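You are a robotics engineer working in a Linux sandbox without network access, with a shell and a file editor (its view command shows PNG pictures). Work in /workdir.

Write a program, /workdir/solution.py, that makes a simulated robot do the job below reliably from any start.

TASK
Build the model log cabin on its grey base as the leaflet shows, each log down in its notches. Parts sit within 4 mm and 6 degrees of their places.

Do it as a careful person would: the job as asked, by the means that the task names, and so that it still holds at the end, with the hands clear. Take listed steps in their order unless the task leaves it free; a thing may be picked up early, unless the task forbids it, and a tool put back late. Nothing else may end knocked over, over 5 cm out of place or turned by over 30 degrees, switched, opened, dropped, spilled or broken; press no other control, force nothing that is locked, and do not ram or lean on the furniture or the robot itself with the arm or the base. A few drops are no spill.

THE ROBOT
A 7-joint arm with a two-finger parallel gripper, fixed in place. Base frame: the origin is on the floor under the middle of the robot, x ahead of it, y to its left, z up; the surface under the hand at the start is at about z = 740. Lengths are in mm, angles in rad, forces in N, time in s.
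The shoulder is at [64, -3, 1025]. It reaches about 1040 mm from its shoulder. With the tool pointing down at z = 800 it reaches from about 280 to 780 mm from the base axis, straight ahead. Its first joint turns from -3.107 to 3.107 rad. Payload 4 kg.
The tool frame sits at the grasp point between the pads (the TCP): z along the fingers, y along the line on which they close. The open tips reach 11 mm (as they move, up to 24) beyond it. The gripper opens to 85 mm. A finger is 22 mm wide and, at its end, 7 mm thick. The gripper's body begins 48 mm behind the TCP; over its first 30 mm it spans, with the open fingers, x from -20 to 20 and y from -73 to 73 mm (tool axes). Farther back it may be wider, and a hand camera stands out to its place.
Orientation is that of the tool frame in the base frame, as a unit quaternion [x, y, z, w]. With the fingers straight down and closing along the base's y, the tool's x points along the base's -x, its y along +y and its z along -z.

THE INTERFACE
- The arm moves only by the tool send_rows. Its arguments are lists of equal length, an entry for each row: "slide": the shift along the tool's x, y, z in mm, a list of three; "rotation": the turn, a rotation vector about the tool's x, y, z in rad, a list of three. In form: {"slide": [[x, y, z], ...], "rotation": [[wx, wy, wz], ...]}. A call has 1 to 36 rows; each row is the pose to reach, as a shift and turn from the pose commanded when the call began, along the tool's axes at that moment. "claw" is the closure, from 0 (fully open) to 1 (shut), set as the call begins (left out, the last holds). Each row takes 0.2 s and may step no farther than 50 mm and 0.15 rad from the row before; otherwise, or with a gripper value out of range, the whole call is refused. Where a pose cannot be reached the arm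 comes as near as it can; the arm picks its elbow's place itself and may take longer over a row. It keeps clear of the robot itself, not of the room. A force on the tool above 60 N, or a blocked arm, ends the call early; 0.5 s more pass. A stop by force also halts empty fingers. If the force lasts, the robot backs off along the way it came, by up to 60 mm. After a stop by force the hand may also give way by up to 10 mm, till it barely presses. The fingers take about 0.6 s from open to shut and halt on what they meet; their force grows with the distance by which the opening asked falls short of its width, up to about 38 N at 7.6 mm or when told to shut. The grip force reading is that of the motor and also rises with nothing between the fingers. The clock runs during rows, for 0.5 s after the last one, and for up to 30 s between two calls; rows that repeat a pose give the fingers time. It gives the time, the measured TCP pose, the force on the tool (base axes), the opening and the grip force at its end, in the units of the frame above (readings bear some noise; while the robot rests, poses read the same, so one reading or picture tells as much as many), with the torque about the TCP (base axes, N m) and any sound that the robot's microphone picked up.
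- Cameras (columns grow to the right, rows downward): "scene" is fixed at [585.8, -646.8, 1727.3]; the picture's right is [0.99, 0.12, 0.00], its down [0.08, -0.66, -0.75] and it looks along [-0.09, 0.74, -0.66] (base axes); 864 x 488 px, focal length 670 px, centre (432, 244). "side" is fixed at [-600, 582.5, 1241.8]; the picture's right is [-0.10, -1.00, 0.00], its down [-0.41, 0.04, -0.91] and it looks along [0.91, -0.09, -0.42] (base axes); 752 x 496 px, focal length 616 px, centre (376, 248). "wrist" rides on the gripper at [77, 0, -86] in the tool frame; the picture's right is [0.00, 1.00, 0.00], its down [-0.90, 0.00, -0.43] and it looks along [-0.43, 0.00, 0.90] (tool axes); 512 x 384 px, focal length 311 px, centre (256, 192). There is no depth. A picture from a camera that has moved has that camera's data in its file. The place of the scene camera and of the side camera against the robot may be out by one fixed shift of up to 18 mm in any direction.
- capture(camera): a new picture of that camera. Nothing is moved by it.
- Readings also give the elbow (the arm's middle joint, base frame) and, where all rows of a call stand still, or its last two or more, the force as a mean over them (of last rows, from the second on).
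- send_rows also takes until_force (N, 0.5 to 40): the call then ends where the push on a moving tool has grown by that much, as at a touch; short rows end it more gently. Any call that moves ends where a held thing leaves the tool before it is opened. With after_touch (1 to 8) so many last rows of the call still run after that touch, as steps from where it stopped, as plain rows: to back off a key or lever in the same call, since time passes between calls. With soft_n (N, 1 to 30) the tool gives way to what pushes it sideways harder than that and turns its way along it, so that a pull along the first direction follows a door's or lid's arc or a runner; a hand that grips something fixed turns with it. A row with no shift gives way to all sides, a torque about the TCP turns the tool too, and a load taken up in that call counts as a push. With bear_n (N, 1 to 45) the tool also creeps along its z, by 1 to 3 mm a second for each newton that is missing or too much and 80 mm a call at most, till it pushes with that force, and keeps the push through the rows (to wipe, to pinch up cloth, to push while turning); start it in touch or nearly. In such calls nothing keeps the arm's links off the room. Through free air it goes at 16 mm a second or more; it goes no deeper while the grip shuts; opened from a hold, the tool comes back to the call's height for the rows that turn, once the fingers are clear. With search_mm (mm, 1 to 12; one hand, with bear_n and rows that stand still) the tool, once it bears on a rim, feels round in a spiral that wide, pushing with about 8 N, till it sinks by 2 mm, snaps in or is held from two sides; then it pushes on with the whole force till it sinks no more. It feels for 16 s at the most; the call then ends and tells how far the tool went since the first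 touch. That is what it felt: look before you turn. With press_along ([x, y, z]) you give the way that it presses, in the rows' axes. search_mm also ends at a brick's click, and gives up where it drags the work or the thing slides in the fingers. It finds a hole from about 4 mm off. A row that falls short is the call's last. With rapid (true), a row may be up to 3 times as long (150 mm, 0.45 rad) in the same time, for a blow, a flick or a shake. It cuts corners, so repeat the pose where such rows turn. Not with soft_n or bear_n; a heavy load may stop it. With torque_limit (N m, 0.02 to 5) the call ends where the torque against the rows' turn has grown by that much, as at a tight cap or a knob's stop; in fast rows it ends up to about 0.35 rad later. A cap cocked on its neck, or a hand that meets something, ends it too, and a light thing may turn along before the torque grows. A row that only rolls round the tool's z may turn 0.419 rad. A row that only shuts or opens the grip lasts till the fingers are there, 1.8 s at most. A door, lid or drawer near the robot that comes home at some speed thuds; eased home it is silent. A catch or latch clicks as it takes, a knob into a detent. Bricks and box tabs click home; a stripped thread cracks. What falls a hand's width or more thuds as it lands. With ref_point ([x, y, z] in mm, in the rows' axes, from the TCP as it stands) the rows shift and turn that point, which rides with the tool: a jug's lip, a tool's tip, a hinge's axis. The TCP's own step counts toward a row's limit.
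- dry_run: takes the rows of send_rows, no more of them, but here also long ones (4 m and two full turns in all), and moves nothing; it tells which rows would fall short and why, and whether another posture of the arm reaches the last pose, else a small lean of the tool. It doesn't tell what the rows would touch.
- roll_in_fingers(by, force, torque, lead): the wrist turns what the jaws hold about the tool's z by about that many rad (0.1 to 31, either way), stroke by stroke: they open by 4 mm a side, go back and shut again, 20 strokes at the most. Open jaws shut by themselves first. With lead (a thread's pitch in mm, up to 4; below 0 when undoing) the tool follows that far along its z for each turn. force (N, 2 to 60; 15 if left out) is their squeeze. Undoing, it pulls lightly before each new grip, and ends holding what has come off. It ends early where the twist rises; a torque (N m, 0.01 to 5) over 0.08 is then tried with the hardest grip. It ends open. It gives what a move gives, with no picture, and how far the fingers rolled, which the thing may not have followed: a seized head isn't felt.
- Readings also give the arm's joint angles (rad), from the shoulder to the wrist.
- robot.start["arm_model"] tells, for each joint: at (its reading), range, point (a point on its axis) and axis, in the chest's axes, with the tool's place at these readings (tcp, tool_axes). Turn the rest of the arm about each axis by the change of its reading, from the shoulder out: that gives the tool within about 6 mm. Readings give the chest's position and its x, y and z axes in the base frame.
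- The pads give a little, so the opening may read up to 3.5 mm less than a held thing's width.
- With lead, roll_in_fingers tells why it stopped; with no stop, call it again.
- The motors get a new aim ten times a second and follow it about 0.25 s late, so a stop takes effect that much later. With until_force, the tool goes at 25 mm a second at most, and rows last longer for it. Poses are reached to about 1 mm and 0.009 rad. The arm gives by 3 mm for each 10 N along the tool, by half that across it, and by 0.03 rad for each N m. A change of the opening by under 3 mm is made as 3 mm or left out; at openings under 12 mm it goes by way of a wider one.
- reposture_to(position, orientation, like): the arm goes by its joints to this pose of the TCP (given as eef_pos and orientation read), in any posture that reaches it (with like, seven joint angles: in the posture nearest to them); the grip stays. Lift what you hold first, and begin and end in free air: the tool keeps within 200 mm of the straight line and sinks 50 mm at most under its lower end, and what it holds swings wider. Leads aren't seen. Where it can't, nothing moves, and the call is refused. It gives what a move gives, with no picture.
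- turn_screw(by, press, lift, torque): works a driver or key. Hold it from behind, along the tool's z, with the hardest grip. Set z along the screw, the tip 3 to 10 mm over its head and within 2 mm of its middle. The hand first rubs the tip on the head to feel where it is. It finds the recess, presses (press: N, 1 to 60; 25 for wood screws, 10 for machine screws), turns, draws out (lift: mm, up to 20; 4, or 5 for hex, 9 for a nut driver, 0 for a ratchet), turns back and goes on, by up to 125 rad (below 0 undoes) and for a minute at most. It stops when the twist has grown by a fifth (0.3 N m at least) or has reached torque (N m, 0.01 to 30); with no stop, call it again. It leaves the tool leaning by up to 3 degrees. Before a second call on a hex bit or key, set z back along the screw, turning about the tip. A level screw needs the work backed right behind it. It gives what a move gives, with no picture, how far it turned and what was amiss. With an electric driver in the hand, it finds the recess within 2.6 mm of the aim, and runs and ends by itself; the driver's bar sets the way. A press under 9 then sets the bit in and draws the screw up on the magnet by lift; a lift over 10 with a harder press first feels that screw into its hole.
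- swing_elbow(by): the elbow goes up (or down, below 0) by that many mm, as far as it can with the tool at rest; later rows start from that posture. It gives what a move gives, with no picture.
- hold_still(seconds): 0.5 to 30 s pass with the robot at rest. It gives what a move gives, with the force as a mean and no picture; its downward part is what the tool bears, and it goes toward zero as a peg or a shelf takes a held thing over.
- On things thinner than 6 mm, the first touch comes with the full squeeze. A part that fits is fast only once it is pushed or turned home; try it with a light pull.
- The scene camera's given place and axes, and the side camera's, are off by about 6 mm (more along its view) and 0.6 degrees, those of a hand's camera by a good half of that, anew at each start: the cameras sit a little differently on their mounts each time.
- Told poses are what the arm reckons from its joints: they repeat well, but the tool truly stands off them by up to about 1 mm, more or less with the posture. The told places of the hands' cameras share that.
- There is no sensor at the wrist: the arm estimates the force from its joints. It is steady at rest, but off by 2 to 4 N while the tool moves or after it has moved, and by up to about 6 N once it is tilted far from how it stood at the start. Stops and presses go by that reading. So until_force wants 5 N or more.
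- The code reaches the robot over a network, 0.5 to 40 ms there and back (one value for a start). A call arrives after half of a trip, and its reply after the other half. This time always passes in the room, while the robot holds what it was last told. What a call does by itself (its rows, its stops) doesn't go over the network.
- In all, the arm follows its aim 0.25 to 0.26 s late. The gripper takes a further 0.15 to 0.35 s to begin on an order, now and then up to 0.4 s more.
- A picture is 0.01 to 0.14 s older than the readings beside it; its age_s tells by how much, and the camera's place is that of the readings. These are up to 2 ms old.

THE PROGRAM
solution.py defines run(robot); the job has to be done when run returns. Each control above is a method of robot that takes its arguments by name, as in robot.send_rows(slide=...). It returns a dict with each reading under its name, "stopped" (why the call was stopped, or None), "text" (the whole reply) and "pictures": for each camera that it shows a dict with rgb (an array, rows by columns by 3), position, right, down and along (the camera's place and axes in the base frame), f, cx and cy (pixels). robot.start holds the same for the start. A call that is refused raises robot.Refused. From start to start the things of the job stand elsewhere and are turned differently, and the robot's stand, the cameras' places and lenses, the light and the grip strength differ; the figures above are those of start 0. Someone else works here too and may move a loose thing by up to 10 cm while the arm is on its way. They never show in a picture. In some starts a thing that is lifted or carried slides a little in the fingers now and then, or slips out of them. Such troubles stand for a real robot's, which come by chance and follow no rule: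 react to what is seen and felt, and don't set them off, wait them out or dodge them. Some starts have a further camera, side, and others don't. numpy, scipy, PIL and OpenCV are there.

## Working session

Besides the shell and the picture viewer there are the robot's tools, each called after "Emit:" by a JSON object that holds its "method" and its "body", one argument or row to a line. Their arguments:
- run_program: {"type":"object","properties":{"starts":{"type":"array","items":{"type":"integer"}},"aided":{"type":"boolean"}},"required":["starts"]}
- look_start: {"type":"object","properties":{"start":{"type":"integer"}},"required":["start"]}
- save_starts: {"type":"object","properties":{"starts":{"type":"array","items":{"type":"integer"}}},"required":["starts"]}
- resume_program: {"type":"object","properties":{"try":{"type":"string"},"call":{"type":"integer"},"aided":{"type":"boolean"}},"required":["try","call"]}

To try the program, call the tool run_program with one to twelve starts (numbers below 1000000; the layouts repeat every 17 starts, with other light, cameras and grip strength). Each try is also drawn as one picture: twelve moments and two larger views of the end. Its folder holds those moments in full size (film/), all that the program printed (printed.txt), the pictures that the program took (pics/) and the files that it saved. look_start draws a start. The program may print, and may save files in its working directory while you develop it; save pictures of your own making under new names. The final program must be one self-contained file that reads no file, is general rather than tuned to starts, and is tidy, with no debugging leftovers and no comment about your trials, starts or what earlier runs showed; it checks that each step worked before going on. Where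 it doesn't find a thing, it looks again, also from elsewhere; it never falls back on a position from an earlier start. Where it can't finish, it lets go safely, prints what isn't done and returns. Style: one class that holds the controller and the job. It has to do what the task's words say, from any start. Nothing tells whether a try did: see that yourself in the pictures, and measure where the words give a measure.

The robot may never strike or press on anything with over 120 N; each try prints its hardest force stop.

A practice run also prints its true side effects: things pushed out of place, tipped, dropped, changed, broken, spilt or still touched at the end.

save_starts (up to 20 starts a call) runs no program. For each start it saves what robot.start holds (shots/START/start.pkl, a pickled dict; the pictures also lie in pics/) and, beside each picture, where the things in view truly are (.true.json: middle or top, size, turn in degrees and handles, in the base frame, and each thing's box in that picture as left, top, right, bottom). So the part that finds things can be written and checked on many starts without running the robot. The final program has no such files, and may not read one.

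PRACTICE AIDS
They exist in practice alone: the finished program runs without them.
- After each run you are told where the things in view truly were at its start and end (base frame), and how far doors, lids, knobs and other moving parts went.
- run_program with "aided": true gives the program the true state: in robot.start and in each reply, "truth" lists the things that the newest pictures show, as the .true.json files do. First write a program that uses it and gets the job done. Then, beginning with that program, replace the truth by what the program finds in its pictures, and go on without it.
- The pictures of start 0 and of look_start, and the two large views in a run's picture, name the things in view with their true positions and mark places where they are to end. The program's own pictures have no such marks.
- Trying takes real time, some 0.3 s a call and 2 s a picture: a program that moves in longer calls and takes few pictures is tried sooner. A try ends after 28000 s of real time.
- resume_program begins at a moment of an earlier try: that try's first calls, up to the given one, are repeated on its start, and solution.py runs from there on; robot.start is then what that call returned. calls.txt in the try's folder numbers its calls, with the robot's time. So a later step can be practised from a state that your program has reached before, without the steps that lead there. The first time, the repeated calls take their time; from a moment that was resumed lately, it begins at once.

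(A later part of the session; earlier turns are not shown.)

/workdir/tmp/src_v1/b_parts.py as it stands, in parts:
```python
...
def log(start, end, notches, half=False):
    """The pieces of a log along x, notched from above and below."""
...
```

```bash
        """Takes the table's tint and outline from the views."""
        self.tint = table_tint(views)
        for view in views:
            view.colours = colours(view, self.tint)
        plan = make_plan(views, [], self.level)
        bare = cv2.blur((plan_view(plan, ODD, 0) < -0.2) * 1.0, (15, 15)) > 0.8
        _, labels, stats, _ = cv2.connectedComponentsWithStats(bare.astype(np.uint8))
        if len(stats) < 2:
            raise Unfinished('no table is to be seen')
        cells = np.argwhere(labels == 1 + stats[1:, cv2.CC_STAT_AREA].argmax())[:, ::-1]
        self.outline = cv2.convexHull((plan.corner + cells * plan.step).astype(np.float32))[:, 0]

    def inside(self, point):
        """How far a point lies within the table's edge."""
        return cv2.pointPolygonTest(self.outline, (float(point[0]), float(point[1])), True)

    def missing(self, kind):
        return KINDS[kind].count - sum(x.kind == kind for x in self.things)

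    def judge(self, views, part):
        """How well edges and colours bear out that a part is where it is thought to be."""
        others = self.others(part)
        return agreement(views, part, others)[0] * max(contrast(views, part, others), 0)

    def detect(self, views, kinds, fallen=False):
        """Adds the missing parts that the views show, standing on the table or in any way that they may have fallen."""
        for kind in filter(self.missing, kinds):
            sort, others, found = KINDS[kind], self.others(), []
            plan, loose = make_plan(views, others, self.level), fallen and bool(sort.rests)
            spread = play(kind, 4) * (1 if loose else (0.75, 0.75, 0.12, 0, 0, 1))
            turns = [way.turn for way in sort.rests if way.cost != 4] if loose else [turned()]
            for turn in turns[:1] if len(sort.twins) > 1 else turns:
                for T in candidates(kind, turn, plan, self.outline, 2 * self.missing(kind) + 8, loose):
                    near = sorted(views, key=lambda view: norm(view.eye[:2, 3] - T[:2, 3]))[:6]
                    for twin in sort.twins[:len(sort.twins) if loose else 1]:
                        part = thing(kind, T @ twin)
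                        fit(near, [part], others, spread, rounds=1 + loose)
                        found.append((self.judge(near, part), part))
            for score, part in sorted(found, key=lambda pair: -pair[0]):
                if self.missing(kind) and score > sort.least and gap(part.shape, part.T, self.others()) > -3:
                    part.twins = sort.twins if loose else sort.twins[sort.twins[:, 2, 2] > 0.9]
                    part.votes = np.zeros(len(part.twins))
                    self.things.append(part)
                    self.tell_apart(views, part)
                    self.note('found', part, score, part.T[:3, 3], part.T[2, :3])

    def seat_camera(self, views):
        """Looks at the base from several sides and works out how the camera really sits on the hand."""
        close = []
        for turn, distance in ((-1.9, 250), (-1.0, 300), (0, 230), (1.0, 260), (1.9, 290)):
            close += self.look_from(self.viewpoint(self.base.T[:3, 3], distance, turn * share, tilt)
                                    for share in (1, 0.8, 0.6) for tilt in (0.45, 0.3, 0.15, 0.6, 0))
        useful = close + sorted(views, key=lambda view: norm(view.eye[:2, 3] - self.base.T[:2, 3]))[:5]
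        for _ in range(2):
            self.lens = calibrate(useful, self.base, self.lens)
            for view in views + close:
                view.eye = view.told @ self.lens
        self.level = self.base.T[2, 3]
        return close

    def take_stock(self):
        """Finds the table, the base and all parts, and calibrates the wrist camera."""
        self.bearings = self.work_bearings()
        views = []
        for margin, radii in ((0, (490, 730)), (0.5, (430, 600, 770))):
            views += self.survey(margin, radii)
            self.find_table(views)
            self.detect(views, ('base', 'leaflet', 'roof'))
            if not self.missing('base'):
                break
        else:
            raise Unfinished('the base is not to be found')
        self.base = next(x for x in self.things if x.kind == 'base')
        views += self.seat_camera(views)
        self.things, self.base.place = [self.base], np.eye(4)
        self.detect(views, KINDS)

    # ------------------------------------------------------------ keeping track

    def cabin(self):
        return [x for x in self.things if x.place is not None]

    def loose(self, kind=None):
        return [x for x in self.others() if x.place is None and x.kind != 'leaflet' and kind in (None, x.kind)]

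    def built(self, step):
        return [slot for slot in self.slots if slot.step == step and slot.part]

    def next_slot(self):
        return next((slot for slot in self.slots if not slot.part), None)

    def by_cabin(self, part):
        return gap(part.shape, resting(part.kind, part.T, self.level), self.cabin(), 40) < 40

    def forget(self, part):
        """Gives up a part's pose; it will be looked for round there."""
        self.things = [x for x in self.things if x is not part]
        self.lost.append(part)

    def tell_apart(self, views, part):
        """Keeps, of the poses that look nearly the same, the one that all views so far bear out best."""
        if len(part.twins) > 1:
            others, rivals = self.others(part), [thing(part.kind, part.T @ twin) for twin in part.twins]
            for rival in rivals:
                fit(views, [rival], others, play(part.kind, 1), rounds=0)
            part.votes += [evidence(views, [rival], others) for rival in rivals]
            best = part.votes.argmax()
            if apart(part.T, rivals[best].T)[1] > 0.4:
                part.T, part.twins = rivals[best].T, inv(part.twins[best]) @ part.twins

    def confirm(self, views, part):
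        """Refits a loose part; tells whether it is still there, or None if the views don't show enough of it."""
        others, before = self.others(part), part.T
        if agreement(views, part, others)[1] < 0.3 * len(part.shape.points):
            return None
        fit(views, [part], others, np.array([2, 2, 0.5, 0.004, 0.004, 2.5 / part.shape.radius]), flat(*part.T[:3, 3]))
        self.tell_apart(views, part)
        if self.judge(views, part) < 0.7 * KINDS[part.kind].least:
            part.T = before
            return False
        return True

    def review(self, views):
        """Checks the loose parts against new views, and forgets those that are gone."""
        for part in self.loose():
            if self.confirm(views, part) is False:
                self.forget(part)

    def search(self, views):
        """Looks in the views for what is missing, in the next place on the cabin and anywhere else."""
        self.review(views)
        slot = self.next_slot()
        if slot and self.missing(slot.kind):
            self.adopt(views, thing(slot.kind, self.goal(slot)), slot)
        self.detect(views, KINDS, fallen=True)

    def find_missing(self):
        """Looks for parts that aren't where they were: first round their last places, then everywhere."""
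        for _ in range(5):
            self.lost = [x for x in self.lost if self.missing(x.kind)]
            if self.lost:
                part = self.lost.pop()
                height = max([x.T[2, 3] for x in self.cabin()]) if self.by_cabin(part) else self.level
                self.search(self.look_round(np.r_[part.T[:2, 3], (height + self.level) / 2 + 10]))
        for margin, radii in ((0.15, (430, 600, 770)), (0.5, (400, 520, 680))):
            if any(self.missing(slot.kind) for slot in self.slots):
                self.search(self.survey(margin, radii))
        self.lost = []

    def see_held(self, view, roll=0.0):
        """Measures how the part sits in the fingers, and takes it out of the view."""
        part, tool = self.held.part, view.hand.T
        part.T = tool @ self.held.taken
        refit([view], [part], self.others() + [view.hand], (0.8, 0.5, 0.3, 0.015, 0.004, 0.005),
              (1 + 5 * abs(tool[2, 0]), 0.6, 6, 0.04 + roll, 0.07, 0.01),
              tool @ pose((0, 0, finger_tip(self.reading['opening']) - 8)))
        self.held.seat = inv(tool) @ part.T
        self.note(' held', agreement([view], part, self.others() + [view.hand])[0], twist(inv(self.held.taken) @ self.held.seat))
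        if roll or apart(self.held.taken, self.held.seat)[0] > 4:
            self.held.taken = self.held.seat
        view.open = view.open * (cv2.dilate(silhouette(view, [part]), np.ones((7, 7))) == 0)

    def see_cabin(self, views, step=0):
        """Measures where the cabin stands, and where the parts of one step sit on it."""
        cabin, others = self.cabin(), self.others()
        upright = flat(*self.base.T[:2, 3], self.level, yaw_of(self.base.T))
        for part in cabin:
            part.T = upright @ part.place
        if sum(len(edges.pixel) for edges in all_edges(views, cabin, others)) > 150:
            refit(views, cabin, others, (0.7, 0.7, 0.5, 0.002, 0.002, 0.004), (2, 2, 0.6, 0.002, 0.002, 0.015), upright)
        self.note(' cabin', twist(inv(upright) @ self.base.T), *agreement(views, self.base, others))
        for part in (slot.part for slot in self.built(step)):
            fit(views, [part], others, play(part.kind, 0.4) * (1, 1, 0, 0, 0, 1), rounds=0)
            part.place = inv(self.base.T) @ part.T

    def goal(self, slot):
        """Where a part belongs: at its place, drawn a little toward the parts below where these sit off theirs."""
        below = self.built(slot.step - 1)
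        if slot.kind == 'chimney':
            return self.base.T @ below[0].part.place @ inv(below[0].meant) @ slot.place
        wire, rows, offsets = apply(slot.place, shape_of(slot.kind).wire), [np.diag([0.1, 0.1, 10])], [np.zeros(3)]
        for lower in below:
            touch = wire[depth(lower.part.shape, apply(inv(lower.place), wire)) > -2.5]
            if len(touch):
                x, y = touch.mean(0)[:2] - slot.place[:2, 3]
                rows.append([(1, 0, -y), (0, 1, x)])
                offsets.append((apply(lower.part.place @ inv(lower.meant), touch) - touch).mean(0)[:2])
        pull = 0.4 * np.linalg.lstsq(np.vstack(rows), np.concatenate(offsets), rcond=None)[0]
        x, y, yaw = np.clip(pull, (-1, -1, -0.012), (1, 1, 0.012))
        return self.base.T @ flat(x, y, 0) @ slot.place @ turned(z=yaw)

    def sits(self, views, part, slot):
        """Measures a part on the cabin, and tells whether it is down in a place."""
        others, goal = self.others(part), self.goal(slot)
        start = min((goal @ A for A in KINDS[part.kind].alike), key=lambda T: apart(T, part.T)[1])
        seen = thing(part.kind, start)
        refit(views, [seen], others, play(part.kind, 1), play(part.kind, 3), start)
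        error = apply(seen.T, part.shape.corners) - apply(start, part.shape.corners)
        score = agreement(views, seen, others)[0]
        self.note('sits', part, score, twist(inv(start) @ seen.T), np.abs(error[:, 2]).max())
        if score < KINDS[part.kind].least or np.abs(error[:, 2]).max() > 2.8 or norm(error.mean(0)) > 2.8:
            return False
        seen.T = start
        fit(views, [seen], others, play(part.kind, 1.5) * (1, 1, 0, 0, 0, 1), flat(*start[:3, 3]))
        part.T, part.place = seen.T, inv(self.base.T) @ seen.T
        slot.meant = slot.place @ inv(goal) @ start
        return apart(start, seen.T)[1] < 0.07

    def adopt(self, views, part, slot):
        """Makes a part that sits in a place part of the cabin. Tells whether it does."""
        self.see_cabin(views)
        if self.sits(views, part, slot):
            slot.part, self.things = part, self.others(part) + [part]
        else:
            part.place = None
        return slot.part is part

    def inspect(self):
        """Looks at the cabin from all round; uppermost parts that have left their places are given up."""
        top = max(x.T[2, 3] for x in self.cabin())
        views = self.look_round(np.r_[self.base.T[:2, 3], top], 250)
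        self.see_cabin(views)
        self.shaken = False
        for slot in self.slots[::-1]:
            part = slot.part
            if part and gap(part.shape, flat(0, 0, 6) @ part.T, self.others(part)) > -2:
                if not self.sits(views, part, slot):
                    slot.part, self.shaken = None, True
                    self.forget(part)
E
cat > src/f_plan.py <<'E'

    # ------------------------------------------------------------ planning

    def room(self, tool, width, things):
        """How widely the fingers may open round a part at a tool pose, and what tight quarters cost there."""
        for spare in (10, 7, 5):
            hand = hand_shape(width + spare)
            free = lowest(hand, tool) - self.level + 2.5
            free = 8.0 if free > 3 else free
            for back in (0, 25, 50):
                free = gap(hand, tool @ pose((0, 0, -back)), things, free) if free > -1.5 else free
            if free > 1.5:
                break
        return width + spare, 0.15 * (10 - spare) + np.interp(free, (-1.5, 0.5, 1.5, 4), (8, 3, 0.8, 0), left=np.inf)

    def ways_down(self, kind, goal):
        """The poses in which a part may be let go at a goal, with their costs."""
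        sort = KINDS[kind]
        rolls = both_ways(*np.arange(0, sort.slack + 0.01, 0.04))
        return (np.array([flat(0, 0, 11 * abs(roll)) @ goal @ turned(roll) @ A for roll in rolls for A in sort.alike]),
                np.repeat(10 * np.abs(rolls), len(sort.alike)))

    def way_costs(self, kind, ways, held):
        """What each way down (columns) costs the arm with each grip (rows)."""
        tools = ways[0] @ held[:, None]
        above = flat(0, 0, KINDS[kind].lead + 4) @ tools
        return ways[1] + np.maximum(self.strain(tools), self.strain(above)) + too_flat(tools)

    def set_down(self, part, held, width, goal):
        """The best way to let a part go at a goal with a given grip, or None."""
        ways, best, limit = self.ways_down(part.kind, goal), None, np.inf
        costs = self.way_costs(part.kind, ways, held[None])[0]
        for i in np.argsort(costs):
            if not costs[i] < limit:
                break
            opening, tight = self.room(ways[0][i] @ held, width, self.others(part))
            if costs[i] + tight < limit:
                limit = costs[i] + tight
                best = Record(cost=limit, against=inv(goal) @ ways[0][i], opening=opening)
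        return best

    def choose_grip(self, parts, goal, limit=np.inf):
        """The best grip that takes one of the parts and sets it down at a goal, or else on the table; or None."""
        best = None
        for part in parts:
            table, alike = grips(part.kind), KINDS[part.kind].alike
            tools = part.T @ alike[:, None] @ table.take
            first = table.cost + self.strain(tools) + too_flat(tools)
            if goal is None:
                total = first + table.aside
            else:
                total = first + self.way_costs(part.kind, self.ways_down(part.kind, goal), table.held).min(1)
            for turn, i in zip(*np.unravel_index(np.argsort(total, axis=None)[:1000], total.shape)):
                if not total[turn, i] < limit - 0.1:
                    break
                width = int(table.width[i])
                opening, cost = self.room(tools[turn, i], width, self.others(part))
                if total[turn, i] + cost < limit:
                    down = Record(cost=table.aside[i]) if goal is None else self.set_down(part, table.held[i], width, goal)
                    if down and first[turn, i] + cost + down.cost < limit:
                        limit = first[turn, i] + cost + down.cost
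                        best = Record(part=part, cost=limit, width=width, opening=opening,
                                      take=alike[turn] @ table.take[i], held=alike[turn] @ table.held[i])
            limit -= 0.4 * bool(best and best.part is part)
        return best

    def free_spot(self):
        """Where near the hand the held part may be left: as upright as may be, in the clear and in easy reach."""
        part, held, others = self.held.part, inv(self.held.seat), self.others()
        lying = lay_down(part.kind, held, self.held.width)[0]
        rim = np.linspace(self.outline, np.roll(self.outline, 1, 0), 60).reshape(-1, 2)
        taken = cKDTree(np.vstack([rim] + [apply(x.T, x.shape.wire)[:, :2] for x in others]))
        spots = [self.on_table(radius, bearing) for radius in range(420, 681, 26)
                 for bearing in np.arange(self.bearings[0] - 0.2, self.bearings[1] + 0.2, 0.05)]
        poses = np.array([flat(*spot, yaw) @ lying for spot in spots if self.inside(spot) > 40
                          for yaw in np.arange(0, 2 * PI, PI / 6)])
        points = part.shape.wire[::1 + len(part.shape.wire) // 30]
        clear = taken.query(points @ poses[:, :2, :3].swapaxes(1, 2) + poses[:, None, :2, 3])[0].min(1)
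        costs = (self.strain(poses @ held) + 5 * ramp(-clear, -50, -10) + norm(poses[:, :2, 3] - self.aim[:2, 3]) / 300
                 + np.abs(norm(poses[:, :2, 3] - self.shoulder[:2]) - 540) / 200)
        for T in poses[np.argsort(costs)[:min(500, np.isfinite(costs).sum())]]:
            opening, tight = self.room(T @ held, self.held.width, others)
            if gap(part.shape, T, others) > 10 and np.isfinite(tight) and self.clearance(T @ held, 8) > 7:
                return T, opening
        raise Unfinished(f'there is no free spot for the {part.kind}')

    def plan_shove(self, part):
        """A stroke that slides a part to where it can be grasped: the tool's start, its way and the opening."""
        others, start, bearing = self.others(part), part.T, self.bearing(part.T[:3, 3])
        corners, tight = apply(start, part.shape.corners), min(gap(part.shape, start, others), 4) - 1
        angles = [bearing + PI + off for off in both_ways(0, 0.4)] + [yaw_of(start) + k * PI / 2 for k in range(4)]
        for length, angle in itertools.product((70, 120, 170), angles):
            way = heading(angle)
            track = [flat(*(way * s)) for s in range(0, length + 1, 10)]
            if (min(map(self.inside, corners + way * length)) < 5
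                    or any(gap(part.shape, shifted @ start, others) < tight for shifted in track)):
                continue
            part.T = track[-1] @ start
            easy, part.T = self.choose_grip([part], None, 3 + grips(part.kind).aside.max(where=False, initial=0) + 8 * (abs(start[2, 2]) < 0.9)), start
            opening = int(np.clip(np.ptp(corners @ heading(angle + PI / 2)) - 40, 0, 50))
            hand, heights = hand_shape(opening), (3, max(corners[:, 2].max() - self.level - 13, 3))
            for height, lean, flip in itertools.product(heights, (0, 0.3, 0.55, 0.7, 0.85), (0, PI)) if easy else ():
                T = flat(*start[:2, 3], 0, bearing) @ turned(y=-lean) @ turned(z=angle - bearing + flip) @ DOWN
                T = flat(0, 0, self.level + height - lowest(hand, T)) @ T
                while gap(hand, T, [part]) < 4 or (T[:3, 3] - start[:3, 3]) @ way > -15:
                    T = flat(*(-2 * way)) @ T
                if (np.isfinite(self.strain(np.array([T, flat(0, 0, 20) @ T, track[-1] @ T]))).all()
                        and all(gap(hand, shifted @ T, others) > 2 for shifted in track)):
                    return T, way * length, opening
        return None
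E
cat > src/g_job.py <<'E'

    # ------------------------------------------------------------ handling

    def holding(self):
        """Whether the fingers still have the part; if not, it is given up for lost and the hand is drawn up."""
        if self.reading['opening'] > self.held.width - 5:
            return True
        part = self.held.part
        part.T, self.held = self.tool() @ self.held.seat, None
        self.shaken = self.shaken or self.by_cabin(part)
        self.forget(part)
        self.rise(70)
        return False

    def pick(self, grip):
        """Takes a part and lifts it. Tells whether it is in the hand."""
        part = grip.part
        planned = part.T @ grip.take
        if self.travel(planned @ pose((0, 0, -70)), grip.opening):
            return False
        self.review([self.look()])
        tool, above = part.T @ grip.take, self.aim
        if self.lost or apart(tool, planned)[0] > 5 or apart(tool, planned)[1] > 0.2:
            return False
        self.send(self.path([tool @ pose((0, 0, -55))]))
        self.feel([tool], 10)
        short = -(inv(tool) @ self.tool())[2, 3]
        if short < 3.5:
            if self.adrift:
                self.send(self.path([self.tool() @ pose((0, 0, -2))]))
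            self.fingers(0)
        if short >= 3.5 or abs(self.reading['opening'] - grip.width) > 4.5:
            self.fingers(grip.opening)
            self.send(self.path([above]))
            self.forget(part)
            return False
        seat = inv(grip.held @ untwist(twist(inv(tool) @ self.tool()) * (1, 0, 1, 0, 1, 0)))
        self.held = Record(part=part, width=grip.width, seat=seat, taken=seat)
        self.rise(35)
        if self.holding():
            self.see_held(self.look(), apart(grip.held, grip.take)[1])
        return self.held is not None

    def release(self, opening):
        """Lets go, backs away and returns the view from there."""
        self.held.part.T, self.held = self.tool() @ self.held.seat, None
        self.fingers(opening)
        self.send(self.path([self.aim @ pose((0, 0, -25)), self.aim @ pose((0, 0, -70))], 20))
        return self.look()

    def put(self, slot):
        """Sets the held part down in a place, with fresh looks on the way; where it sticks, a little beside."""
        part, lead = self.held.part, KINDS[slot.kind].lead
        pattern = [(0, 0), (1, 0), (-1, 0), (0, 1), (0, -1), (1, 1), (-1, -1), (1, -1), (-1, 1), (2, 0), (-2, 0)]
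        moves = [(0, 0, lead + 25)] + [(1.1 * x, 1.1 * y, z) for x, y in pattern for z in (lead + 3, 0)]
        for x, y, height in moves:
            way = self.set_down(part, inv(self.held.seat), self.held.width, self.goal(slot))
            if not way:
                return
            target = self.goal(slot) @ flat(x, y, 0) @ way.against
            tool = target @ inv(self.held.seat)
            if height > lead + 3:
                self.travel(flat(0, 0, height) @ tool)
            elif height:
                clear = flat(0, 0, max(0, height + target[2, 3] - (self.aim @ self.held.seat)[2, 3])) @ self.aim
                self.send(self.path([clear, flat(0, 0, height) @ tool], 15))
            else:
                self.feel([flat(0, 0, lead + 1.5) @ tool, tool], 5)
            if not self.holding():
                return
            view = self.look()
            self.see_held(view)
            if height:
                self.see_cabin([view], slot.step - 1)
                continue
            high = (apply(part.T, part.shape.corners) - apply(target, part.shape.corners))[:, 2]
            self.note(' down', x, y, self.tool()[2, 3] - tool[2, 3], high.mean(), high.max())
            if self.tool()[2, 3] - tool[2, 3] < 1.5 or (high.mean() < 3 and high.max() < 4.8):
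                if not self.adopt([self.release(way.opening)], part, slot):
                    self.forget(part)
                return
        self.rise(lead + 20)
        self.shaken = True

    def put_aside(self):
        """Sets the held part down on a free spot of the table."""
        part = self.held.part
        spot, opening = self.free_spot()
        self.travel(flat(0, 0, 20) @ spot @ inv(self.held.seat))
        if self.holding():
            self.see_held(self.look())
            self.feel([spot @ inv(self.held.seat)], 8)
        if self.held and self.holding():
            view = self.release(opening)
            part.T = resting(part.kind, spot, self.level)
            part.twins = KINDS[part.kind].twins
            part.votes = np.zeros(len(part.twins))
            if not self.confirm([view], part):
                self.forget(part)

    def shove(self, part):
        """Slides a part that can't be grasped to where it can. Tells whether there was a way."""
        stroke = self.plan_shove(part)
        if stroke:
            start, way, opening = stroke
            if not self.travel(flat(0, 0, 20) @ start, opening) and not self.feel([start], 8):
                self.feel([flat(*way) @ start], 10, 15)
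            part.T = flat(*(self.aim[:2, 3] - start[:2, 3]), 0) @ part.T
            self.send(self.path([flat(*(-5 * way / norm(way))) @ self.aim]))
            self.rise(40)
            self.forget(part)
        return bool(stroke)

    def in_the_way(self):
        """The uppermost loose part that lies on the cabin or on another part, or None."""
        strays = [x for x in self.loose() if x.T[2, 3] > resting(x.kind, x.T, self.level)[2, 3] + 4
                  or 0.06 < abs(x.T[2, 0]) < 0.99]
        strays = [x for x in strays if gap(x.shape, x.T, self.others(x)) < 4]
        return max(strays, key=lambda x: x.T[2, 3], default=None)

    def work_on(self, slot):
        """Makes one move toward filling a place: puts a part there, or first where it can be taken better."""
        stray, goal = self.in_the_way(), self.goal(slot)
        parts = [stray] if stray else sorted(self.loose(slot.kind), key=lambda x: norm(x.T[:2, 3] - goal[:2, 3]))
        if not parts:
            raise Unfinished(f'no {slot.kind} is to be found')
        direct = parts[0].kind == slot.kind and self.choose_grip(parts, goal, 4 + 2 * slot.tries)
        grip = direct or self.choose_grip(parts, None)
        self.note('grip', parts[0], bool(direct), grip and grip.cost, grip and apart(grip.take, grip.held)[1], grip and grip.opening)
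        if not grip:
            if not any(map(self.shove, parts)):
                raise Unfinished(f'the {parts[0].kind} cannot be grasped')
        elif self.pick(grip):
            if direct and apart(inv(grip.held), self.held.seat)[0] < 9:
                self.put(slot)
            if self.held and self.holding():
                self.put_aside()

    def let_go(self):
        """Leaves what the hand holds on whatever is below, and takes the hand clear."""
        if self.held:
            self.feel([flat(0, 0, -self.height(self.aim)) @ self.aim], 10)
            self.release(self.held.width + 8)
        self.rise(60)

    def build(self):
        try:
            self.take_stock()
            while slot := self.next_slot():
                slot.tries += 1
                if slot.tries > 14:
                    raise Unfinished(f'the {slot.kind} does not go into its place')
                self.find_missing()
                if self.shaken:
                    self.inspect()
                elif slot is self.next_slot():
                    self.work_on(slot)
            print('The cabin is built.')
        except (Unfinished, self.robot.Refused) as why:
            left = [f'{slot.kind} (step {slot.step})' for slot in self.slots if not slot.part]
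            print(f'Not finished: {why}. Not in place: {", ".join(left)}.')
        self.let_go()
E
cat > dev/dbg.py <<'E'


import pickle, time, sys, traceback
np.set_printoptions(suppress=True, precision=2, linewidth=200)
class Spy:
    def __init__(s, r): s.r=r; s.start=r.start; s.Refused=r.Refused; s.n=0; s.log=[]
    def __getattr__(s, name):
        def call(**k):
            o=getattr(s.r,name)(**k); s.n+=1; s.log.append((name,k,o)); return o
        return call
class Dbg(CabinBuilder):
    f=None
    def out(self,*a):
        if Dbg.f is None: Dbg.f=open('log.txt','w'); Dbg.t0=time.time(); Dbg.states=[]
        print(f'{self.robot.n} {time.time()-Dbg.t0:.0f}s',*[round(float(x),2) if isinstance(x,(float,np.floating)) else x for x in a],file=Dbg.f,flush=True)
    def state(self,tag):
        import copy
        Dbg.states.append(dict(n=self.robot.n,tag=tag,lens=self.lens,tint=self.tint,level=self.level,outline=self.outline,opening=self.reading['opening'],bearings=self.bearings,
            things=[(x.kind,x.T,bool(self.held) and x is self.held.part,x.place) for x in self.things],seat=self.held.seat if self.held else None,width=self.held.width if self.held else None,
            slots=[(next((i for i,x in enumerate(self.things) if x is s.part),None),getattr(s,'meant',None)) for s in self.slots]))
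    def note(self,tag,*a):
        a=[x.kind if hasattr(x,'kind') else (x*[1,1,1,57.3,57.3,57.3] if isinstance(x,np.ndarray) and x.shape==(6,) else x) for x in a]
        self.out(tag,*a); self.state(tag)
    def send(self, poses, opening=None, touching=False, **k):
        r=super().send(poses, opening, touching, **k); e=twist(inv(poses[-1])@self.tool())*[1,1,1,57.3,57.3,57.3]
        if r or norm(e[:3])>2.5 or opening==0: self.out('   send',r and r[:45],'err',e,'F',self.reading['ft_force'],'open',self.reading['opening'])
        snd=[l for l in self.reading['text'].splitlines() if 'sound' in l or 'heard' in l]
        if snd: self.out('   ',*snd)
        return r
    def confirm(self,views,part):
        T=part.T; r=super().confirm(views,part)
        if r is False or r and (apart(T,part.T)[0]>1.5 or apart(T,part.T)[1]>.05): self.note(' confirm',part,r,part.T[:3,3],twist(inv(T)@part.T),self.judge(views,part))
        return r
    def search(self,views):
        self.note('SEARCH',len(views),[k for k in KINDS if self.missing(k)]); super().search(views); self.note('searched',[k for k in KINDS if self.missing(k)])
    def forget(self,part):
        self.note('FORGET',part,part.T[:3,3]); super().forget(part)
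    def put_aside(self):
        self.note('ASIDE'); return super().put_aside()
    def inspect(self):
        self.note('INSPECT'); return super().inspect()
    def shove(self,part):
        self.note('SHOVE'); return super().shove(part)
def run(robot):
    spy=Spy(robot); b=Dbg(spy); b.out('start')
    try: b.build()
    finally:
        b.state('end'); b.out('end',twist(b.lens)*[1,1,1,1e3,1e3,1e3],b.level,b.reading['t'],[s.kind for s in b.slots if not s.part][:1])
        pickle.dump((robot.start,spy.log,Dbg.states),open('trace.pkl','wb'))
E
python - <<'E'
p='/workdir/src/f_plan.py'; s=open(p).read()
s=s.replace("easy, part.T = self.choose_grip([part], None, 3 + grips(part.kind).aside.max(where=False, initial=0) + 8 * (abs(start[2, 2]) < 0.9)), start","easy, part.T = self.choose_grip([part], None, 3 if abs(start[2, 2]) > 0.9 else 11), start")
open(p,'w').write(s)
p='/workdir/src/b_parts.py'; s=open(p).read()
s=s.replace("step=n, part=None, tries=0)","step=n, part=None, meant=place, tries=0)")
open(p,'w').write(s)
p='/workdir/dev/rp.py'; s=open(p).read()
s=s.replace("if h: b.held=Record(part=h[0],seat=st['seat'])","""if h: b.held=Record(part=h[0],seat=st['seat'],taken=st['seat'],width=st.get('width') or 22)
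        b.bearings=st.get('bearings')
        for sl,(i,m) in zip(b.slots,st.get('slots',[])): sl.part=None if i is None else b.things[i]; sl.meant=m""")
open(p,'w').write(s)
E
./build.sh dev/dbg.py && cd dev && cat > t11.py <<'E'
from rp import *
t0=time.time()
for k in KINDS:
    if KINDS[k].rests: g=grips(k); print(k,len(g.cost),np.unique(g.aside.round(0),return_counts=True)[0],round(time.time()-t0,1))
print(len(KINDS['base'].pieces))
E
python t11.py; for r in 009_start7 009_start9 008_start3 009_start8; do grep -m1 -B1 -A1 FORGET ../runs/$r/log.txt | cut -c1-100; done
```

```text
1538 solution.py
roof 2448 [0.] 0.6
gable 2764 [0. 8.] 1.2
long log 3010 [0. 1. 4. 7. 8.] 2.0
cross log 3010 [0. 1. 4. 7. 8.] 2.7
short log 1204 [0. 1. 4. 7. 8.] 3.0
beam 660 [0.] 3.5
door 1104 [0. 8.] 3.8
chimney 768 [0. 1. 8.] 3.9
15
232 302s    send stopped in row 27: the held thing left the to err [-37.01 -17.13  -7.61   0.28   0.
232 302s FORGET long log [623.12 420.74 833.83]
238 310s detect missing ['long log']
74 166s  confirm cross log False [220.66 487.34 749.74] [0. 0. 0. 0. 0. 0.] 0.0
74 166s FORGET cross log [220.66 487.34 749.74]
80 170s detect cross log:0.62@264,460 missing []
146 187s  confirm cross log False [551.66 280.47 751.13] [-0.  0. -0. -0. -0.  0.] 0.0
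146 187s FORGET cross log [551.66 280.47 751.13]
152 192s detect cross log:0.63@508,314 missing []
52 152s    send stopped in row 8: the held thing left the too err [ 0.06 -0.57  0.05 -0.02  0.06  0.
52 152s FORGET door [520.13 106.4  813.72]
58 157s detect missing ['door']
```

Emit:
{"method": "run_program", "body": {
  "starts": [0,7,8,9],
  "aided": true
}}

```text
start 0: the program ran to its end; ended at 568 s after 333 calls; force stops 0; side effects: none; picture: runs/010_start0/film.png
truly, at the start (base frame, mm): cabin base middle [448.0, 519.0, 752.0], turned -45.0 degrees; cabin door middle [336.0, 424.0, 767.0], turned -39.0 degrees; cross log middle [216.0, 511.0, 751.0], turned -135.0 degrees; cross log middle [206.0, 590.0, 751.0], turned 42.0 degrees; long log middle [454.0, 205.0, 751.0], turned 125.0 degrees; short log middle [781.0, 212.0, 751.0], turned -148.0 degrees; short log middle [566.0, 262.0, 751.0], turned -11.0 degrees; cross log middle [120.0, 590.0, 751.0], turned -140.0 degrees; cross log middle [83.0, 635.0, 751.0], turned 44.0 degrees; long log middle [494.0, 251.0, 751.0], turned -44.0 degrees; short log middle [548.0, 118.0, 751.0], turned -136.0 degrees; short log middle [698.0, 160.0, 751.0], turned -76.0 degrees; cross log middle [71.0, 701.0, 751.0], turned 49.0 degrees; cross log middle [32.0, 822.0, 751.0], turned -110.0 degrees; long log middle [624.0, 372.0, 751.0], turned 136.0 degrees; long log middle [725.0, 69.0, 751.0], turned -145.0 degrees
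truly, at the end (base frame, mm): cabin base middle [448.0, 519.0, 752.0], turned -45.0 degrees; cabin door middle [419.0, 489.0, 781.0], turned -45.0 degrees; cross log middle [404.0, 573.0, 765.0], turned -135.0 degrees; cross log middle [503.0, 474.0, 765.0], turned 45.0 degrees; long log middle [419.0, 489.0, 820.0], turned -45.0 degrees; short log middle [461.0, 448.0, 798.0], turned -45.0 degrees; short log middle [377.0, 531.0, 776.0], turned 135.0 degrees; cross log middle [404.0, 573.0, 787.0], turned -135.0 degrees; cross log middle [503.0, 473.0, 787.0], turned 44.0 degrees; long log middle [488.0, 557.0, 798.0], turned 135.0 degrees; short log middle [461.0, 447.0, 776.0], turned -45.0 degrees; short log middle [377.0, 531.0, 798.0], turned 135.0 degrees; cross log middle [404.0, 573.0, 809.0], turned 45.0 degrees; cross log middle [502.0, 473.0, 809.0], turned -135.0 degrees; long log middle [487.0, 557.0, 776.0], turned -45.0 degrees; long log middle [487.0, 556.0, 820.0], turned -45.0 degrees
Not finished: the roof cannot be grasped. Not in place: roof (step 10), chimney (step 11).

start 7: the program ran to its end; ended at 619 s after 364 calls; force stops 0; side effects: none; picture: runs/010_start7/film.png
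truly, at the start (base frame, mm): cabin base middle [570.0, 422.0, 752.0], turned -46.0 degrees; cabin door middle [443.0, 273.0, 767.0], turned -40.0 degrees; cross log middle [375.0, 467.0, 751.0], turned 43.0 degrees; cross log middle [316.0, 483.0, 751.0], turned 41.0 degrees; long log middle [614.0, 51.0, 751.0], turned -46.0 degrees; short log middle [725.0, -61.0, 751.0], turned 153.0 degrees; short log middle [842.0, -51.0, 751.0], turned 7.0 degrees; cross log middle [280.0, 522.0, 751.0], turned 50.0 degrees; cross log middle [305.0, 616.0, 751.0], turned 41.0 degrees; long log middle [636.0, 107.0, 751.0], turned -45.0 degrees; short log middle [842.0, 75.0, 751.0], turned 154.0 degrees; short log middle [794.0, 30.0, 751.0], turned 158.0 degrees; cross log middle [168.0, 620.0, 751.0], turned 26.0 degrees; cross log middle [92.0, 690.0, 751.0], turned 62.0 degrees; long log middle [650.0, 163.0, 751.0], turned -50.0 degrees; long log middle [718.0, 191.0, 751.0], turned -48.0 degrees
truly, at the end (base frame, mm): cabin base middle [570.0, 422.0, 752.0], turned -46.0 degrees; cabin door middle [539.0, 393.0, 781.0], turned -46.0 degrees; cross log middle [526.0, 477.0, 765.0], turned 44.0 degrees; cross log middle [622.0, 376.0, 765.0], turned 44.0 degrees; long log middle [609.0, 460.0, 820.0], turned 134.0 degrees; short log middle [499.0, 436.0, 776.0], turned 134.0 degrees; short log middle [581.0, 351.0, 798.0], turned -46.0 degrees; cross log middle [526.0, 477.0, 787.0], turned 44.0 degrees; cross log middle [622.0, 376.0, 787.0], turned 44.0 degrees; long log middle [540.0, 393.0, 820.0], turned -46.0 degrees; short log middle [581.0, 351.0, 776.0], turned -46.0 degrees; short log middle [498.0, 436.0, 798.0], turned 134.0 degrees; cross log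 middle [526.0, 477.0, 809.0], turned 44.0 degrees; cross log middle [623.0, 376.0, 809.0], turned 44.0 degrees; long log middle [609.0, 460.0, 798.0], turned -46.0 degrees; long log middle [609.0, 460.0, 776.0], turned 134.0 degrees
The cabin is built.

start 8: the program ran to its end; ended at 681 s after 341 calls; force stops 0; side effects: none; picture: runs/010_start8/film.png
truly, at the start (base frame, mm): cabin base middle [562.0, 102.0, 752.0], turned -97.0 degrees; cabin door middle [426.0, -9.0, 767.0], turned -100.0 degrees; cross log middle [389.0, 210.0, 751.0], turned -63.0 degrees; cross log middle [438.0, 333.0, 751.0], turned 0.0 degrees; long log middle [380.0, -111.0, 751.0], turned -90.0 degrees; short log middle [375.0, -355.0, 751.0], turned -23.0 degrees; short log middle [566.0, -316.0, 751.0], turned 115.0 degrees; cross log middle [416.0, 382.0, 751.0], turned 3.0 degrees; cross log middle [410.0, 474.0, 751.0], turned -28.0 degrees; long log middle [422.0, -150.0, 751.0], turned -90.0 degrees; short log middle [468.0, -232.0, 751.0], turned -82.0 degrees; short log middle [726.0, 5.0, 751.0], turned -104.0 degrees; cross log middle [613.0, 528.0, 751.0], turned -34.0 degrees; cross log middle [483.0, 609.0, 751.0], turned 78.0 degrees; long log middle [577.0, -140.0, 751.0], turned -93.0 degrees; long log middle [524.0, -149.0, 751.0], turned -96.0 degrees
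truly, at the end (base frame, mm): cabin base middle [562.0, 102.0, 752.0], turned -97.0 degrees; cabin door middle [521.0, 108.0, 781.0], turned -96.0 degrees; cross log middle [576.0, 171.0, 765.0], turned 173.0 degrees; cross log middle [561.0, 32.0, 765.0], turned -7.0 degrees; long log middle [380.0, -111.0, 751.0], turned -90.0 degrees; short log middle [514.0, 49.0, 798.0], turned -96.0 degrees; short log middle [529.0, 167.0, 798.0], turned 84.0 degrees; cross log middle [577.0, 172.0, 787.0], turned -7.0 degrees; cross log middle [561.0, 33.0, 787.0], turned -7.0 degrees; long log middle [422.0, -150.0, 751.0], turned -90.0 degrees; short log middle [515.0, 48.0, 776.0], turned -96.0 degrees; short log middle [528.0, 167.0, 776.0], turned 83.0 degrees; cross log middle [613.0, 528.0, 751.0], turned -34.0 degrees; cross log middle [483.0, 609.0, 751.0], turned 78.0 degrees; long log middle [616.0, 96.0, 776.0], turned 83.0 degrees; long log middle [524.0, -149.0, 751.0], turned -96.0 degrees
Not finished: the long log does not go into its place. Not in place: long log (step 5), cross log (step 6), cross log (step 6), long log (step 7), long log (step 7), gable (step 8), gable (step 8), beam (step 9), roof (step 10), chimney (step 11).

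start 9: the program ran to its end; ended at 870 s after 492 calls; force stops 0; side effects: none; picture: runs/010_start9/film.png
truly, at the start (base frame, mm): cabin base middle [514.0, 468.0, 752.0], turned -47.0 degrees; cabin door middle [356.0, 328.0, 767.0], turned -40.0 degrees; cross log middle [297.0, 476.0, 751.0], turned 48.0 degrees; cross log middle [222.0, 489.0, 751.0], turned 52.0 degrees; long log middle [511.0, 152.0, 751.0], turned -46.0 degrees; short log middle [653.0, -11.0, 751.0], turned -120.0 degrees; short log middle [769.0, -41.0, 751.0], turned 56.0 degrees; cross log middle [47.0, 738.0, 751.0], turned -147.0 degrees; cross log middle [234.0, 634.0, 751.0], turned 47.0 degrees; long log middle [565.0, 167.0, 751.0], turned -39.0 degrees; short log middle [807.0, 33.0, 751.0], turned -40.0 degrees; short log middle [882.0, 134.0, 751.0], turned 28.0 degrees; cross log middle [192.0, 665.0, 751.0], turned 46.0 degrees; cross log middle [118.0, 658.0, 751.0], turned 45.0 degrees; long log middle [603.0, 209.0, 751.0], turned -44.0 degrees; long log middle [647.0, 229.0, 751.0], turned -46.0 degrees
truly, at the end (base frame, mm): cabin base middle [514.0, 468.0, 752.0], turned -47.0 degrees; cabin door middle [483.0, 440.0, 781.0], turned 132.0 degrees; cross log middle [471.0, 523.0, 765.0], turned 43.0 degrees; cross log middle [566.0, 420.0, 765.0], turned 43.0 degrees; long log middle [554.0, 504.0, 798.0], turned -47.0 degrees; short log middle [442.0, 483.0, 776.0], turned 133.0 degrees; short log middle [524.0, 395.0, 798.0], turned -47.0 degrees; cross log middle [566.0, 420.0, 787.0], turned -137.0 degrees; cross log middle [470.0, 523.0, 787.0], turned 42.0 degrees; long log middle [553.0, 504.0, 776.0], turned -47.0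 degrees; short log middle [442.0, 484.0, 798.0], turned 132.0 degrees; short log middle [523.0, 395.0, 776.0], turned -47.0 degrees; cross log middle [566.0, 420.0, 809.0], turned 43.0 degrees; cross log middle [117.0, 660.0, 751.0], turned 49.0 degrees; long log middle [483.0, 438.0, 820.0], turned 133.0 degrees; long log middle [554.0, 503.0, 820.0], turned 133.0 degrees
The cabin is built.
```

```bash
cd /workdir/dev && cat > ev.sh <<'E'
#!/bin/bash
# ev.sh run [from to]: unusual events only
awk -v a=${2:-0} -v b=${3:-99999} '$1>=a && $1<=b' /workdir/runs/$1/log.txt | awk '/ found /&&$1<45{next} / sits /{ if (!last) next } {last=($0~/SEARCH|INSPECT|sits/)} /FORGET|SEARCH|searched|found|ASIDE|INSPECT|SHOVE|stopped|sits|end |DROP|grip .* False/||(/ down /&&!/down 0.0 0.0/){print}' | sed -E 's/ [0-9]+s / /; s/ +/ /g; s/\[ /[/g; s/send stopped in row/stop/' | cut -c1-${W:-100}
E
chmod +x ev.sh; ./ev.sh 010_start9 | head -70
```

```text
5 send None err [-1.29 -2.61 0.09 0.2 -0.22 -0.09] F [-0.7, -2.0, 0.1] open 85.1
33 send None err [-1.78 -2.28 -0.53 -0.03 -0.04 0.05] F [-0.3, -1.0, -0.1] open 85.1
37 send None err [-2.15 -1.69 -0.48 0.22 -0.17 -0.02] F [-0.6, -1.2, -0.8] open 85.1
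41 send None err [2.42 -1.52 -0.04 0.25 0.03 -0.09] F [-0.3, 0.3, 0.9] open 21.7
43 send None err [-3.15 -0.5 -0.02 -0.18 -0.17 0.17] F [-0.5, -0.9, 1.9] open 21.7
45 send None err [0.54 0.24 -0.12 0.26 0.03 -0.19] F [-0.8, -0.4, 1.8] open 12.2
50 send None err [-5.17 0.22 -0.35 -0.04 -0.15 -0.13] F [-1.6, -0.6, 1.0] open 12.2
59 send None err [-2.13 -3.1 -0.05 0.31 0.15 -0.03] F [-0.3, -1.2, 0.8] open 31.9
61 send None err [0.21 0.19 -0.25 -0.11 -0.04 -0.14] F [-0.5, -0.4, 0.7] open 22.0
77 send None err [0.14 0.52 0.02 0.15 -0.31 0.28] F [0.5, -0.2, -0.1] open 22.0
93 send None err [-0.52 0. -0.2 0.01 -0.26 0.26] F [-0.6, -0.6, 0.6] open 22.0
98 send None err [-3.54 -1.76 -0.11 0.03 0.14 0.19] F [-1.8, -1.2, 0.2] open 22.0
107 send None err [1.16 1.81 1.78 0.07 0.04 0.17] F [0.1, -0.9, -0.7] open 31.9
108 send None err [0.8 1.42 1.99 0.18 0.06 0.2 ] F [-1.1, -1.5, -0.2] open 31.9
109 send None err [0.83 1.42 1.9 0.18 0.06 0.2 ] F [-1.2, -1.4, -0.2] open 22.0
110 send None err [1.32 1.47 1.56 0.07 0.04 0.17] F [-1.7, 0.0, -1.0] open 22.0
125 send None err [-1.16 0.44 0.01 0.07 0.19 -0.03] F [0.3, 0.0, 2.0] open 22.0
139 send None err [-2.53 1.75 -0.62 0.11 0.05 0.07] F [-2.0, -1.1, -0.6] open 31.9
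141 send None err [-0.83 -0.39 0.28 0.11 0.05 0.07] F [-0.6, -0.9, 0.3] open 22.0
157 send None err [-0.07 -0.01 0.17 0.04 -0.11 -0.06] F [-1.3, -1.2, 1.1] open 22.0
158 stop 3: the held thing left the too err [0.43 0.07 -0.43 0.04 -0.11 -0.06] F [0.8, -1.5, -1.0] o
158 FORGET cross log [192.04 664.23 785.74]
166 send None err [1.65 0.37 2.03 -0.08 0.2 0.12] F [0.0, -1.8, 0.3] open 84.7
167 SEARCH 4 ['cross log']
167 found cross log 0.62 [183.05 673.17 751.83] [-0.01 0.72 0.69]
167 searched []
168 send None err [2.2 0.72 0.95 -0.17 0.01 -0.15] F [0.5, -1.5, 0.5] open 31.9
172 send None err [0.18 -0.65 -0. -0.15 -0.11 -0.07] F [-1.2, -1.2, -0.1] open 22.0
188 send None err [-0.48 -0.23 0.19 0.12 0.03 -0.09] F [-1.6, -0.3, 1.4] open 22.0
205 send None err [-1.79 -0.12 0. -0. -0.01 0.2 ] F [-1.3, -1.4, 1.0] open 22.0
208 send None err [0.09 2.52 -0.21 0.15 0.03 0.08] F [-0.7, -1.5, 0.5] open 22.0
210 send None err [-2.01 -1.64 -6.94 0.53 -0.29 -0.11] F [-2.1, -3.2, 10.9] open 22.0
212 stop 4: the force on the tool chang err [0.49 -2.46 -14.15 0.28 -0.05 0.15] F [-2.3, -1.3, 1.3] 
214 send None err [0.4 -2.01 -3.73 0.32 0.22 -0.07] F [-0.9, -0.3, 6.0] open 22.0
216 send None err [-3.25 -1.25 -2.98 0.37 -0.26 -0.19] F [-1.0, 1.9, 9.9] open 22.0
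217 down 1.1 0.0 2.88 6.02 6.94
218 send None err [-0.34 1.58 3.1 -0.11 -0.41 0.09] F [1.5, -0.1, 3.0] open 22.0
220 send None err [0.38 -0.27 -3.3 -0.03 0.34 0.22] F [-1.4, -2.7, 7.4] open 22.0
221 down -1.1 0.0 3.07 4.02 4.87
224 stop 5: the force on the tool chang err [-0.16 0.05 -3.98 -0.15 0.31 0.08] F [-1.2, -1.5, -0.1] 
225 down 0.0 1.1 4.14 4.24 4.38
229 down 0.0 -1.1 0.01 -0.02 0.13
237 send None err [0.14 0.01 -0.24 -0.33 0.08 -0.04] F [-0.2, -1.2, 2.1] open 22.0
251 send None err [-1.97 2.19 -0.18 -0.09 -0.1 0.06] F [-0.3, -1.0, -0.8] open 28.9
252 send None err [-2. 1.88 0.64 -0.19 -0.15 -0.05] F [0.3, -0.7, -0.5] open 28.9
253 send None err [0.8 0.7 -8.83 0.19 0.13 -0.08] F [-0.1, -0.8, 6.7] open 0.0
254 send None err [0.67 0.7 -8.94 0.19 0.13 -0.08] F [-0.7, 0.3, -1.8] open 30.0
255 send None err [-1.98 1.62 -0.77 0.15 -0. -0.03] F [-1.2, -1.4, -1.3] open 30.0
255 FORGET cross log [183.47 673.16 751.81]
256 send None err [-2.3 1.29 0.03 -0.18 -0.2 0.01] F [-1.1, -0.8, -0.1] open 84.7
258 send None err [-2.22 1.46 -1.75 0.12 0.02 0.01] F [-1.1, -1.4, -0.7] open 84.7
260 send None err [2.47 -2.83 1.54 -0.11 -0.1 0.18] F [-0.2, -1.2, -1.4] open 84.7
262 send None err [0.03 2.02 2. 0.05 0.31 -0.09] F [-0.8, -1.9, -0.8] open 84.7
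263 SEARCH 4 ['cross log']
263 searched []
264 send None err [1.99 3.84 0.78 -0.22 0.26 -0.3 ] F [-0.7, -0.6, -0.1] open 31.9
266 send None err [-3.57 -1.78 -0.31 0.16 -0.33 0.37] F [-0.3, -1.2, -0.6] open 31.9
267 stop 7: the force on the tool chang err [0.66 -0.97 -5.31 -0.08 -0.06 0.11] F [-1.2, -1.0, 0.4] 
269 FORGET cross log [117.5 657.17 750.43]
276 send None err [1.68 1.52 1.89 0.01 0.13 -0.15] F [0.6, -1.0, 0.8] open 85.1
277 SEARCH 4 ['cross log']
277 found cross log 0.57 [182.27 674.96 750.8 ] [0. -0.01 1. ]
277 searched []
278 send None err [3.19 2.32 0.57 0.1 -0.15 -0.15] F [-1.9, -1.0, -0.5] open 32.3
280 send None err [-4.04 -2.52 -0.45 -0.05 0.15 -0.14] F [-1.0, -1.7, 0.1] open 32.3
281 stop 7: the force on the tool chang err [0.88 -0.09 -10.13 0.06 0.45 0.01] F [-0.5, -0.5, -0.7] 
283 FORGET cross log [182.66 675.32 750.73]
288 send None err [2.1 -1.53 1.91 -0.05 0.06 -0.04] F [-0.4, -1.0, -0.7] open 85.1
291 SEARCH 4 ['cross log']
291 found cross log 0.56 [182.19 675.06 751.22] [0. -0.01 1. ]
```

```bash
cd /workdir/dev && ./ev.sh 010_start8 | head -60
```

```text
49 send None err [-0.84 0.31 0.28 -0.18 -0.11 0.01] F [-1.0, 1.0, 0.8] open 12.0
65 send None err [-0.18 0.82 -0.03 -0.09 0.06 0.03] F [0.2, 1.3, 1.0] open 22.0
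81 send None err [-0.7 -0.28 -0.38 0. -0.02 0.05] F [-0.7, 0.0, 0.4] open 22.0
97 send None err [-0.74 -0.54 0.03 -0.11 -0.24 0.04] F [0.3, -0.5, 1.6] open 22.0
113 send None err [-0.46 -0.28 0.04 0.26 -0. -0.22] F [-1.0, -1.6, 1.6] open 22.0
129 send None err [-0.17 0.23 -0.23 -0.11 0.2 0.26] F [-0.7, 0.3, 1.6] open 22.0
145 send None err [-1.01 0.09 0.39 0. 0.2 0.13] F [1.0, 0.2, 1.9] open 22.0
161 send None err [-0.47 -0.53 0.19 -0.03 -0.11 -0.01] F [-0.2, -1.1, 1.6] open 22.0
177 send None err [-0.53 -0.37 0.33 -0.07 -0.1 -0.12] F [0.0, -2.0, 0.7] open 22.0
184 send None err [-0.5 -1.12 -3.26 0.2 -0.49 -0.18] F [-1.0, -2.9, 5.4] open 22.0
188 stop 5: the force on the tool chang err [-0.34 -1.33 -1.93 0.06 -0.25 -0.14] F [-1.7, 1.9, 3.1] 
189 down 1.1 0.0 2.04 2.12 2.28
197 send None err [-0.67 0.39 0.75 0.11 -0.03 -0.28] F [0.0, -0.3, 2.5] open 22.0
210 FORGET long log [421.85 -150.26 750. ]
218 SEARCH 4 ['long log']
218 found long log 0.49 [421.96 -150.93 750.85] [-0. 0.01 1. ]
218 searched []
220 FORGET long log [421.96 -150.93 750.85]
228 SEARCH 4 ['long log']
228 found long log 0.48 [422.46 -150.55 751.39] [-0. -0.01 1. ]
228 searched []
230 FORGET long log [422.46 -150.55 751.39]
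233 send None err [11.32 -10.85 6.59 -4.34 -4.63 -0.95] F [-0.9, -0.2, 0.9] open 84.8
238 SEARCH 4 ['long log']
238 found long log 0.51 [421.8 -151.13 749.83] [0. 0.01 1. ]
238 searched []
240 FORGET long log [421.8 -151.13 749.83]
243 send None err [10.84 -12.21 8.03 -3.96 -4.39 -1.12] F [-1.2, 0.1, 2.0] open 85.2
248 SEARCH 4 ['long log']
248 found long log 0.5 [421.76 -151.21 750.27] [-0. 0.01 1. ]
248 searched []
250 FORGET long log [421.76 -151.21 750.27]
253 send None err [11.2 -11.89 6.8 -3.93 -4.62 -0.96] F [-0.7, -1.5, 0.6] open 84.8
258 SEARCH 4 ['long log']
258 found long log 0.48 [422. -151.21 750.92] [-0. 0.01 1. ]
258 searched []
260 FORGET long log [422. -151.21 750.92]
263 send None err [10.71 -11.5 7.41 -4.21 -4.47 -1.19] F [1.1, -0.3, 2.0] open 85.2
268 SEARCH 4 ['long log']
268 found long log 0.48 [421.99 -150.65 750.84] [0. 0.01 1. ]
268 searched []
270 FORGET long log [421.99 -150.65 750.84]
273 send None err [11.83 -11.52 6.95 -3.99 -4.7 -0.87] F [-0.7, -0.9, 2.0] open 84.8
278 SEARCH 4 ['long log']
278 found long log 0.49 [422.14 -151.08 750.78] [-0.01 0. 1. ]
278 searched []
280 FORGET long log [422.14 -151.08 750.78]
283 send None err [10.11 -12.31 7.5 -4.05 -4.45 -0.87] F [-0.9, -1.2, 0.4] open 85.2
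288 SEARCH 4 ['long log']
288 found long log 0.49 [421.89 -151.22 750.77] [-0. 0.01 1. ]
288 searched []
290 FORGET long log [421.89 -151.22 750.77]
293 send None err [12.04 -12.39 7.1 -3.82 -4.43 -1.21] F [-1.0, 0.2, 0.8] open 84.8
298 SEARCH 4 ['long log']
298 found long log 0.49 [421.85 -150.97 750.49] [-0. 0.01 1. ]
298 searched []
300 FORGET long log [421.85 -150.97 750.49]
303 send None err [11.36 -11.6 7.03 -4.17 -4.7 -1.11] F [-1.1, -0.1, 1.9] open 85.2
308 SEARCH 4 ['long log']
308 found long log 0.47 [422.04 -151.14 750.95] [0. 0. 1.]
```

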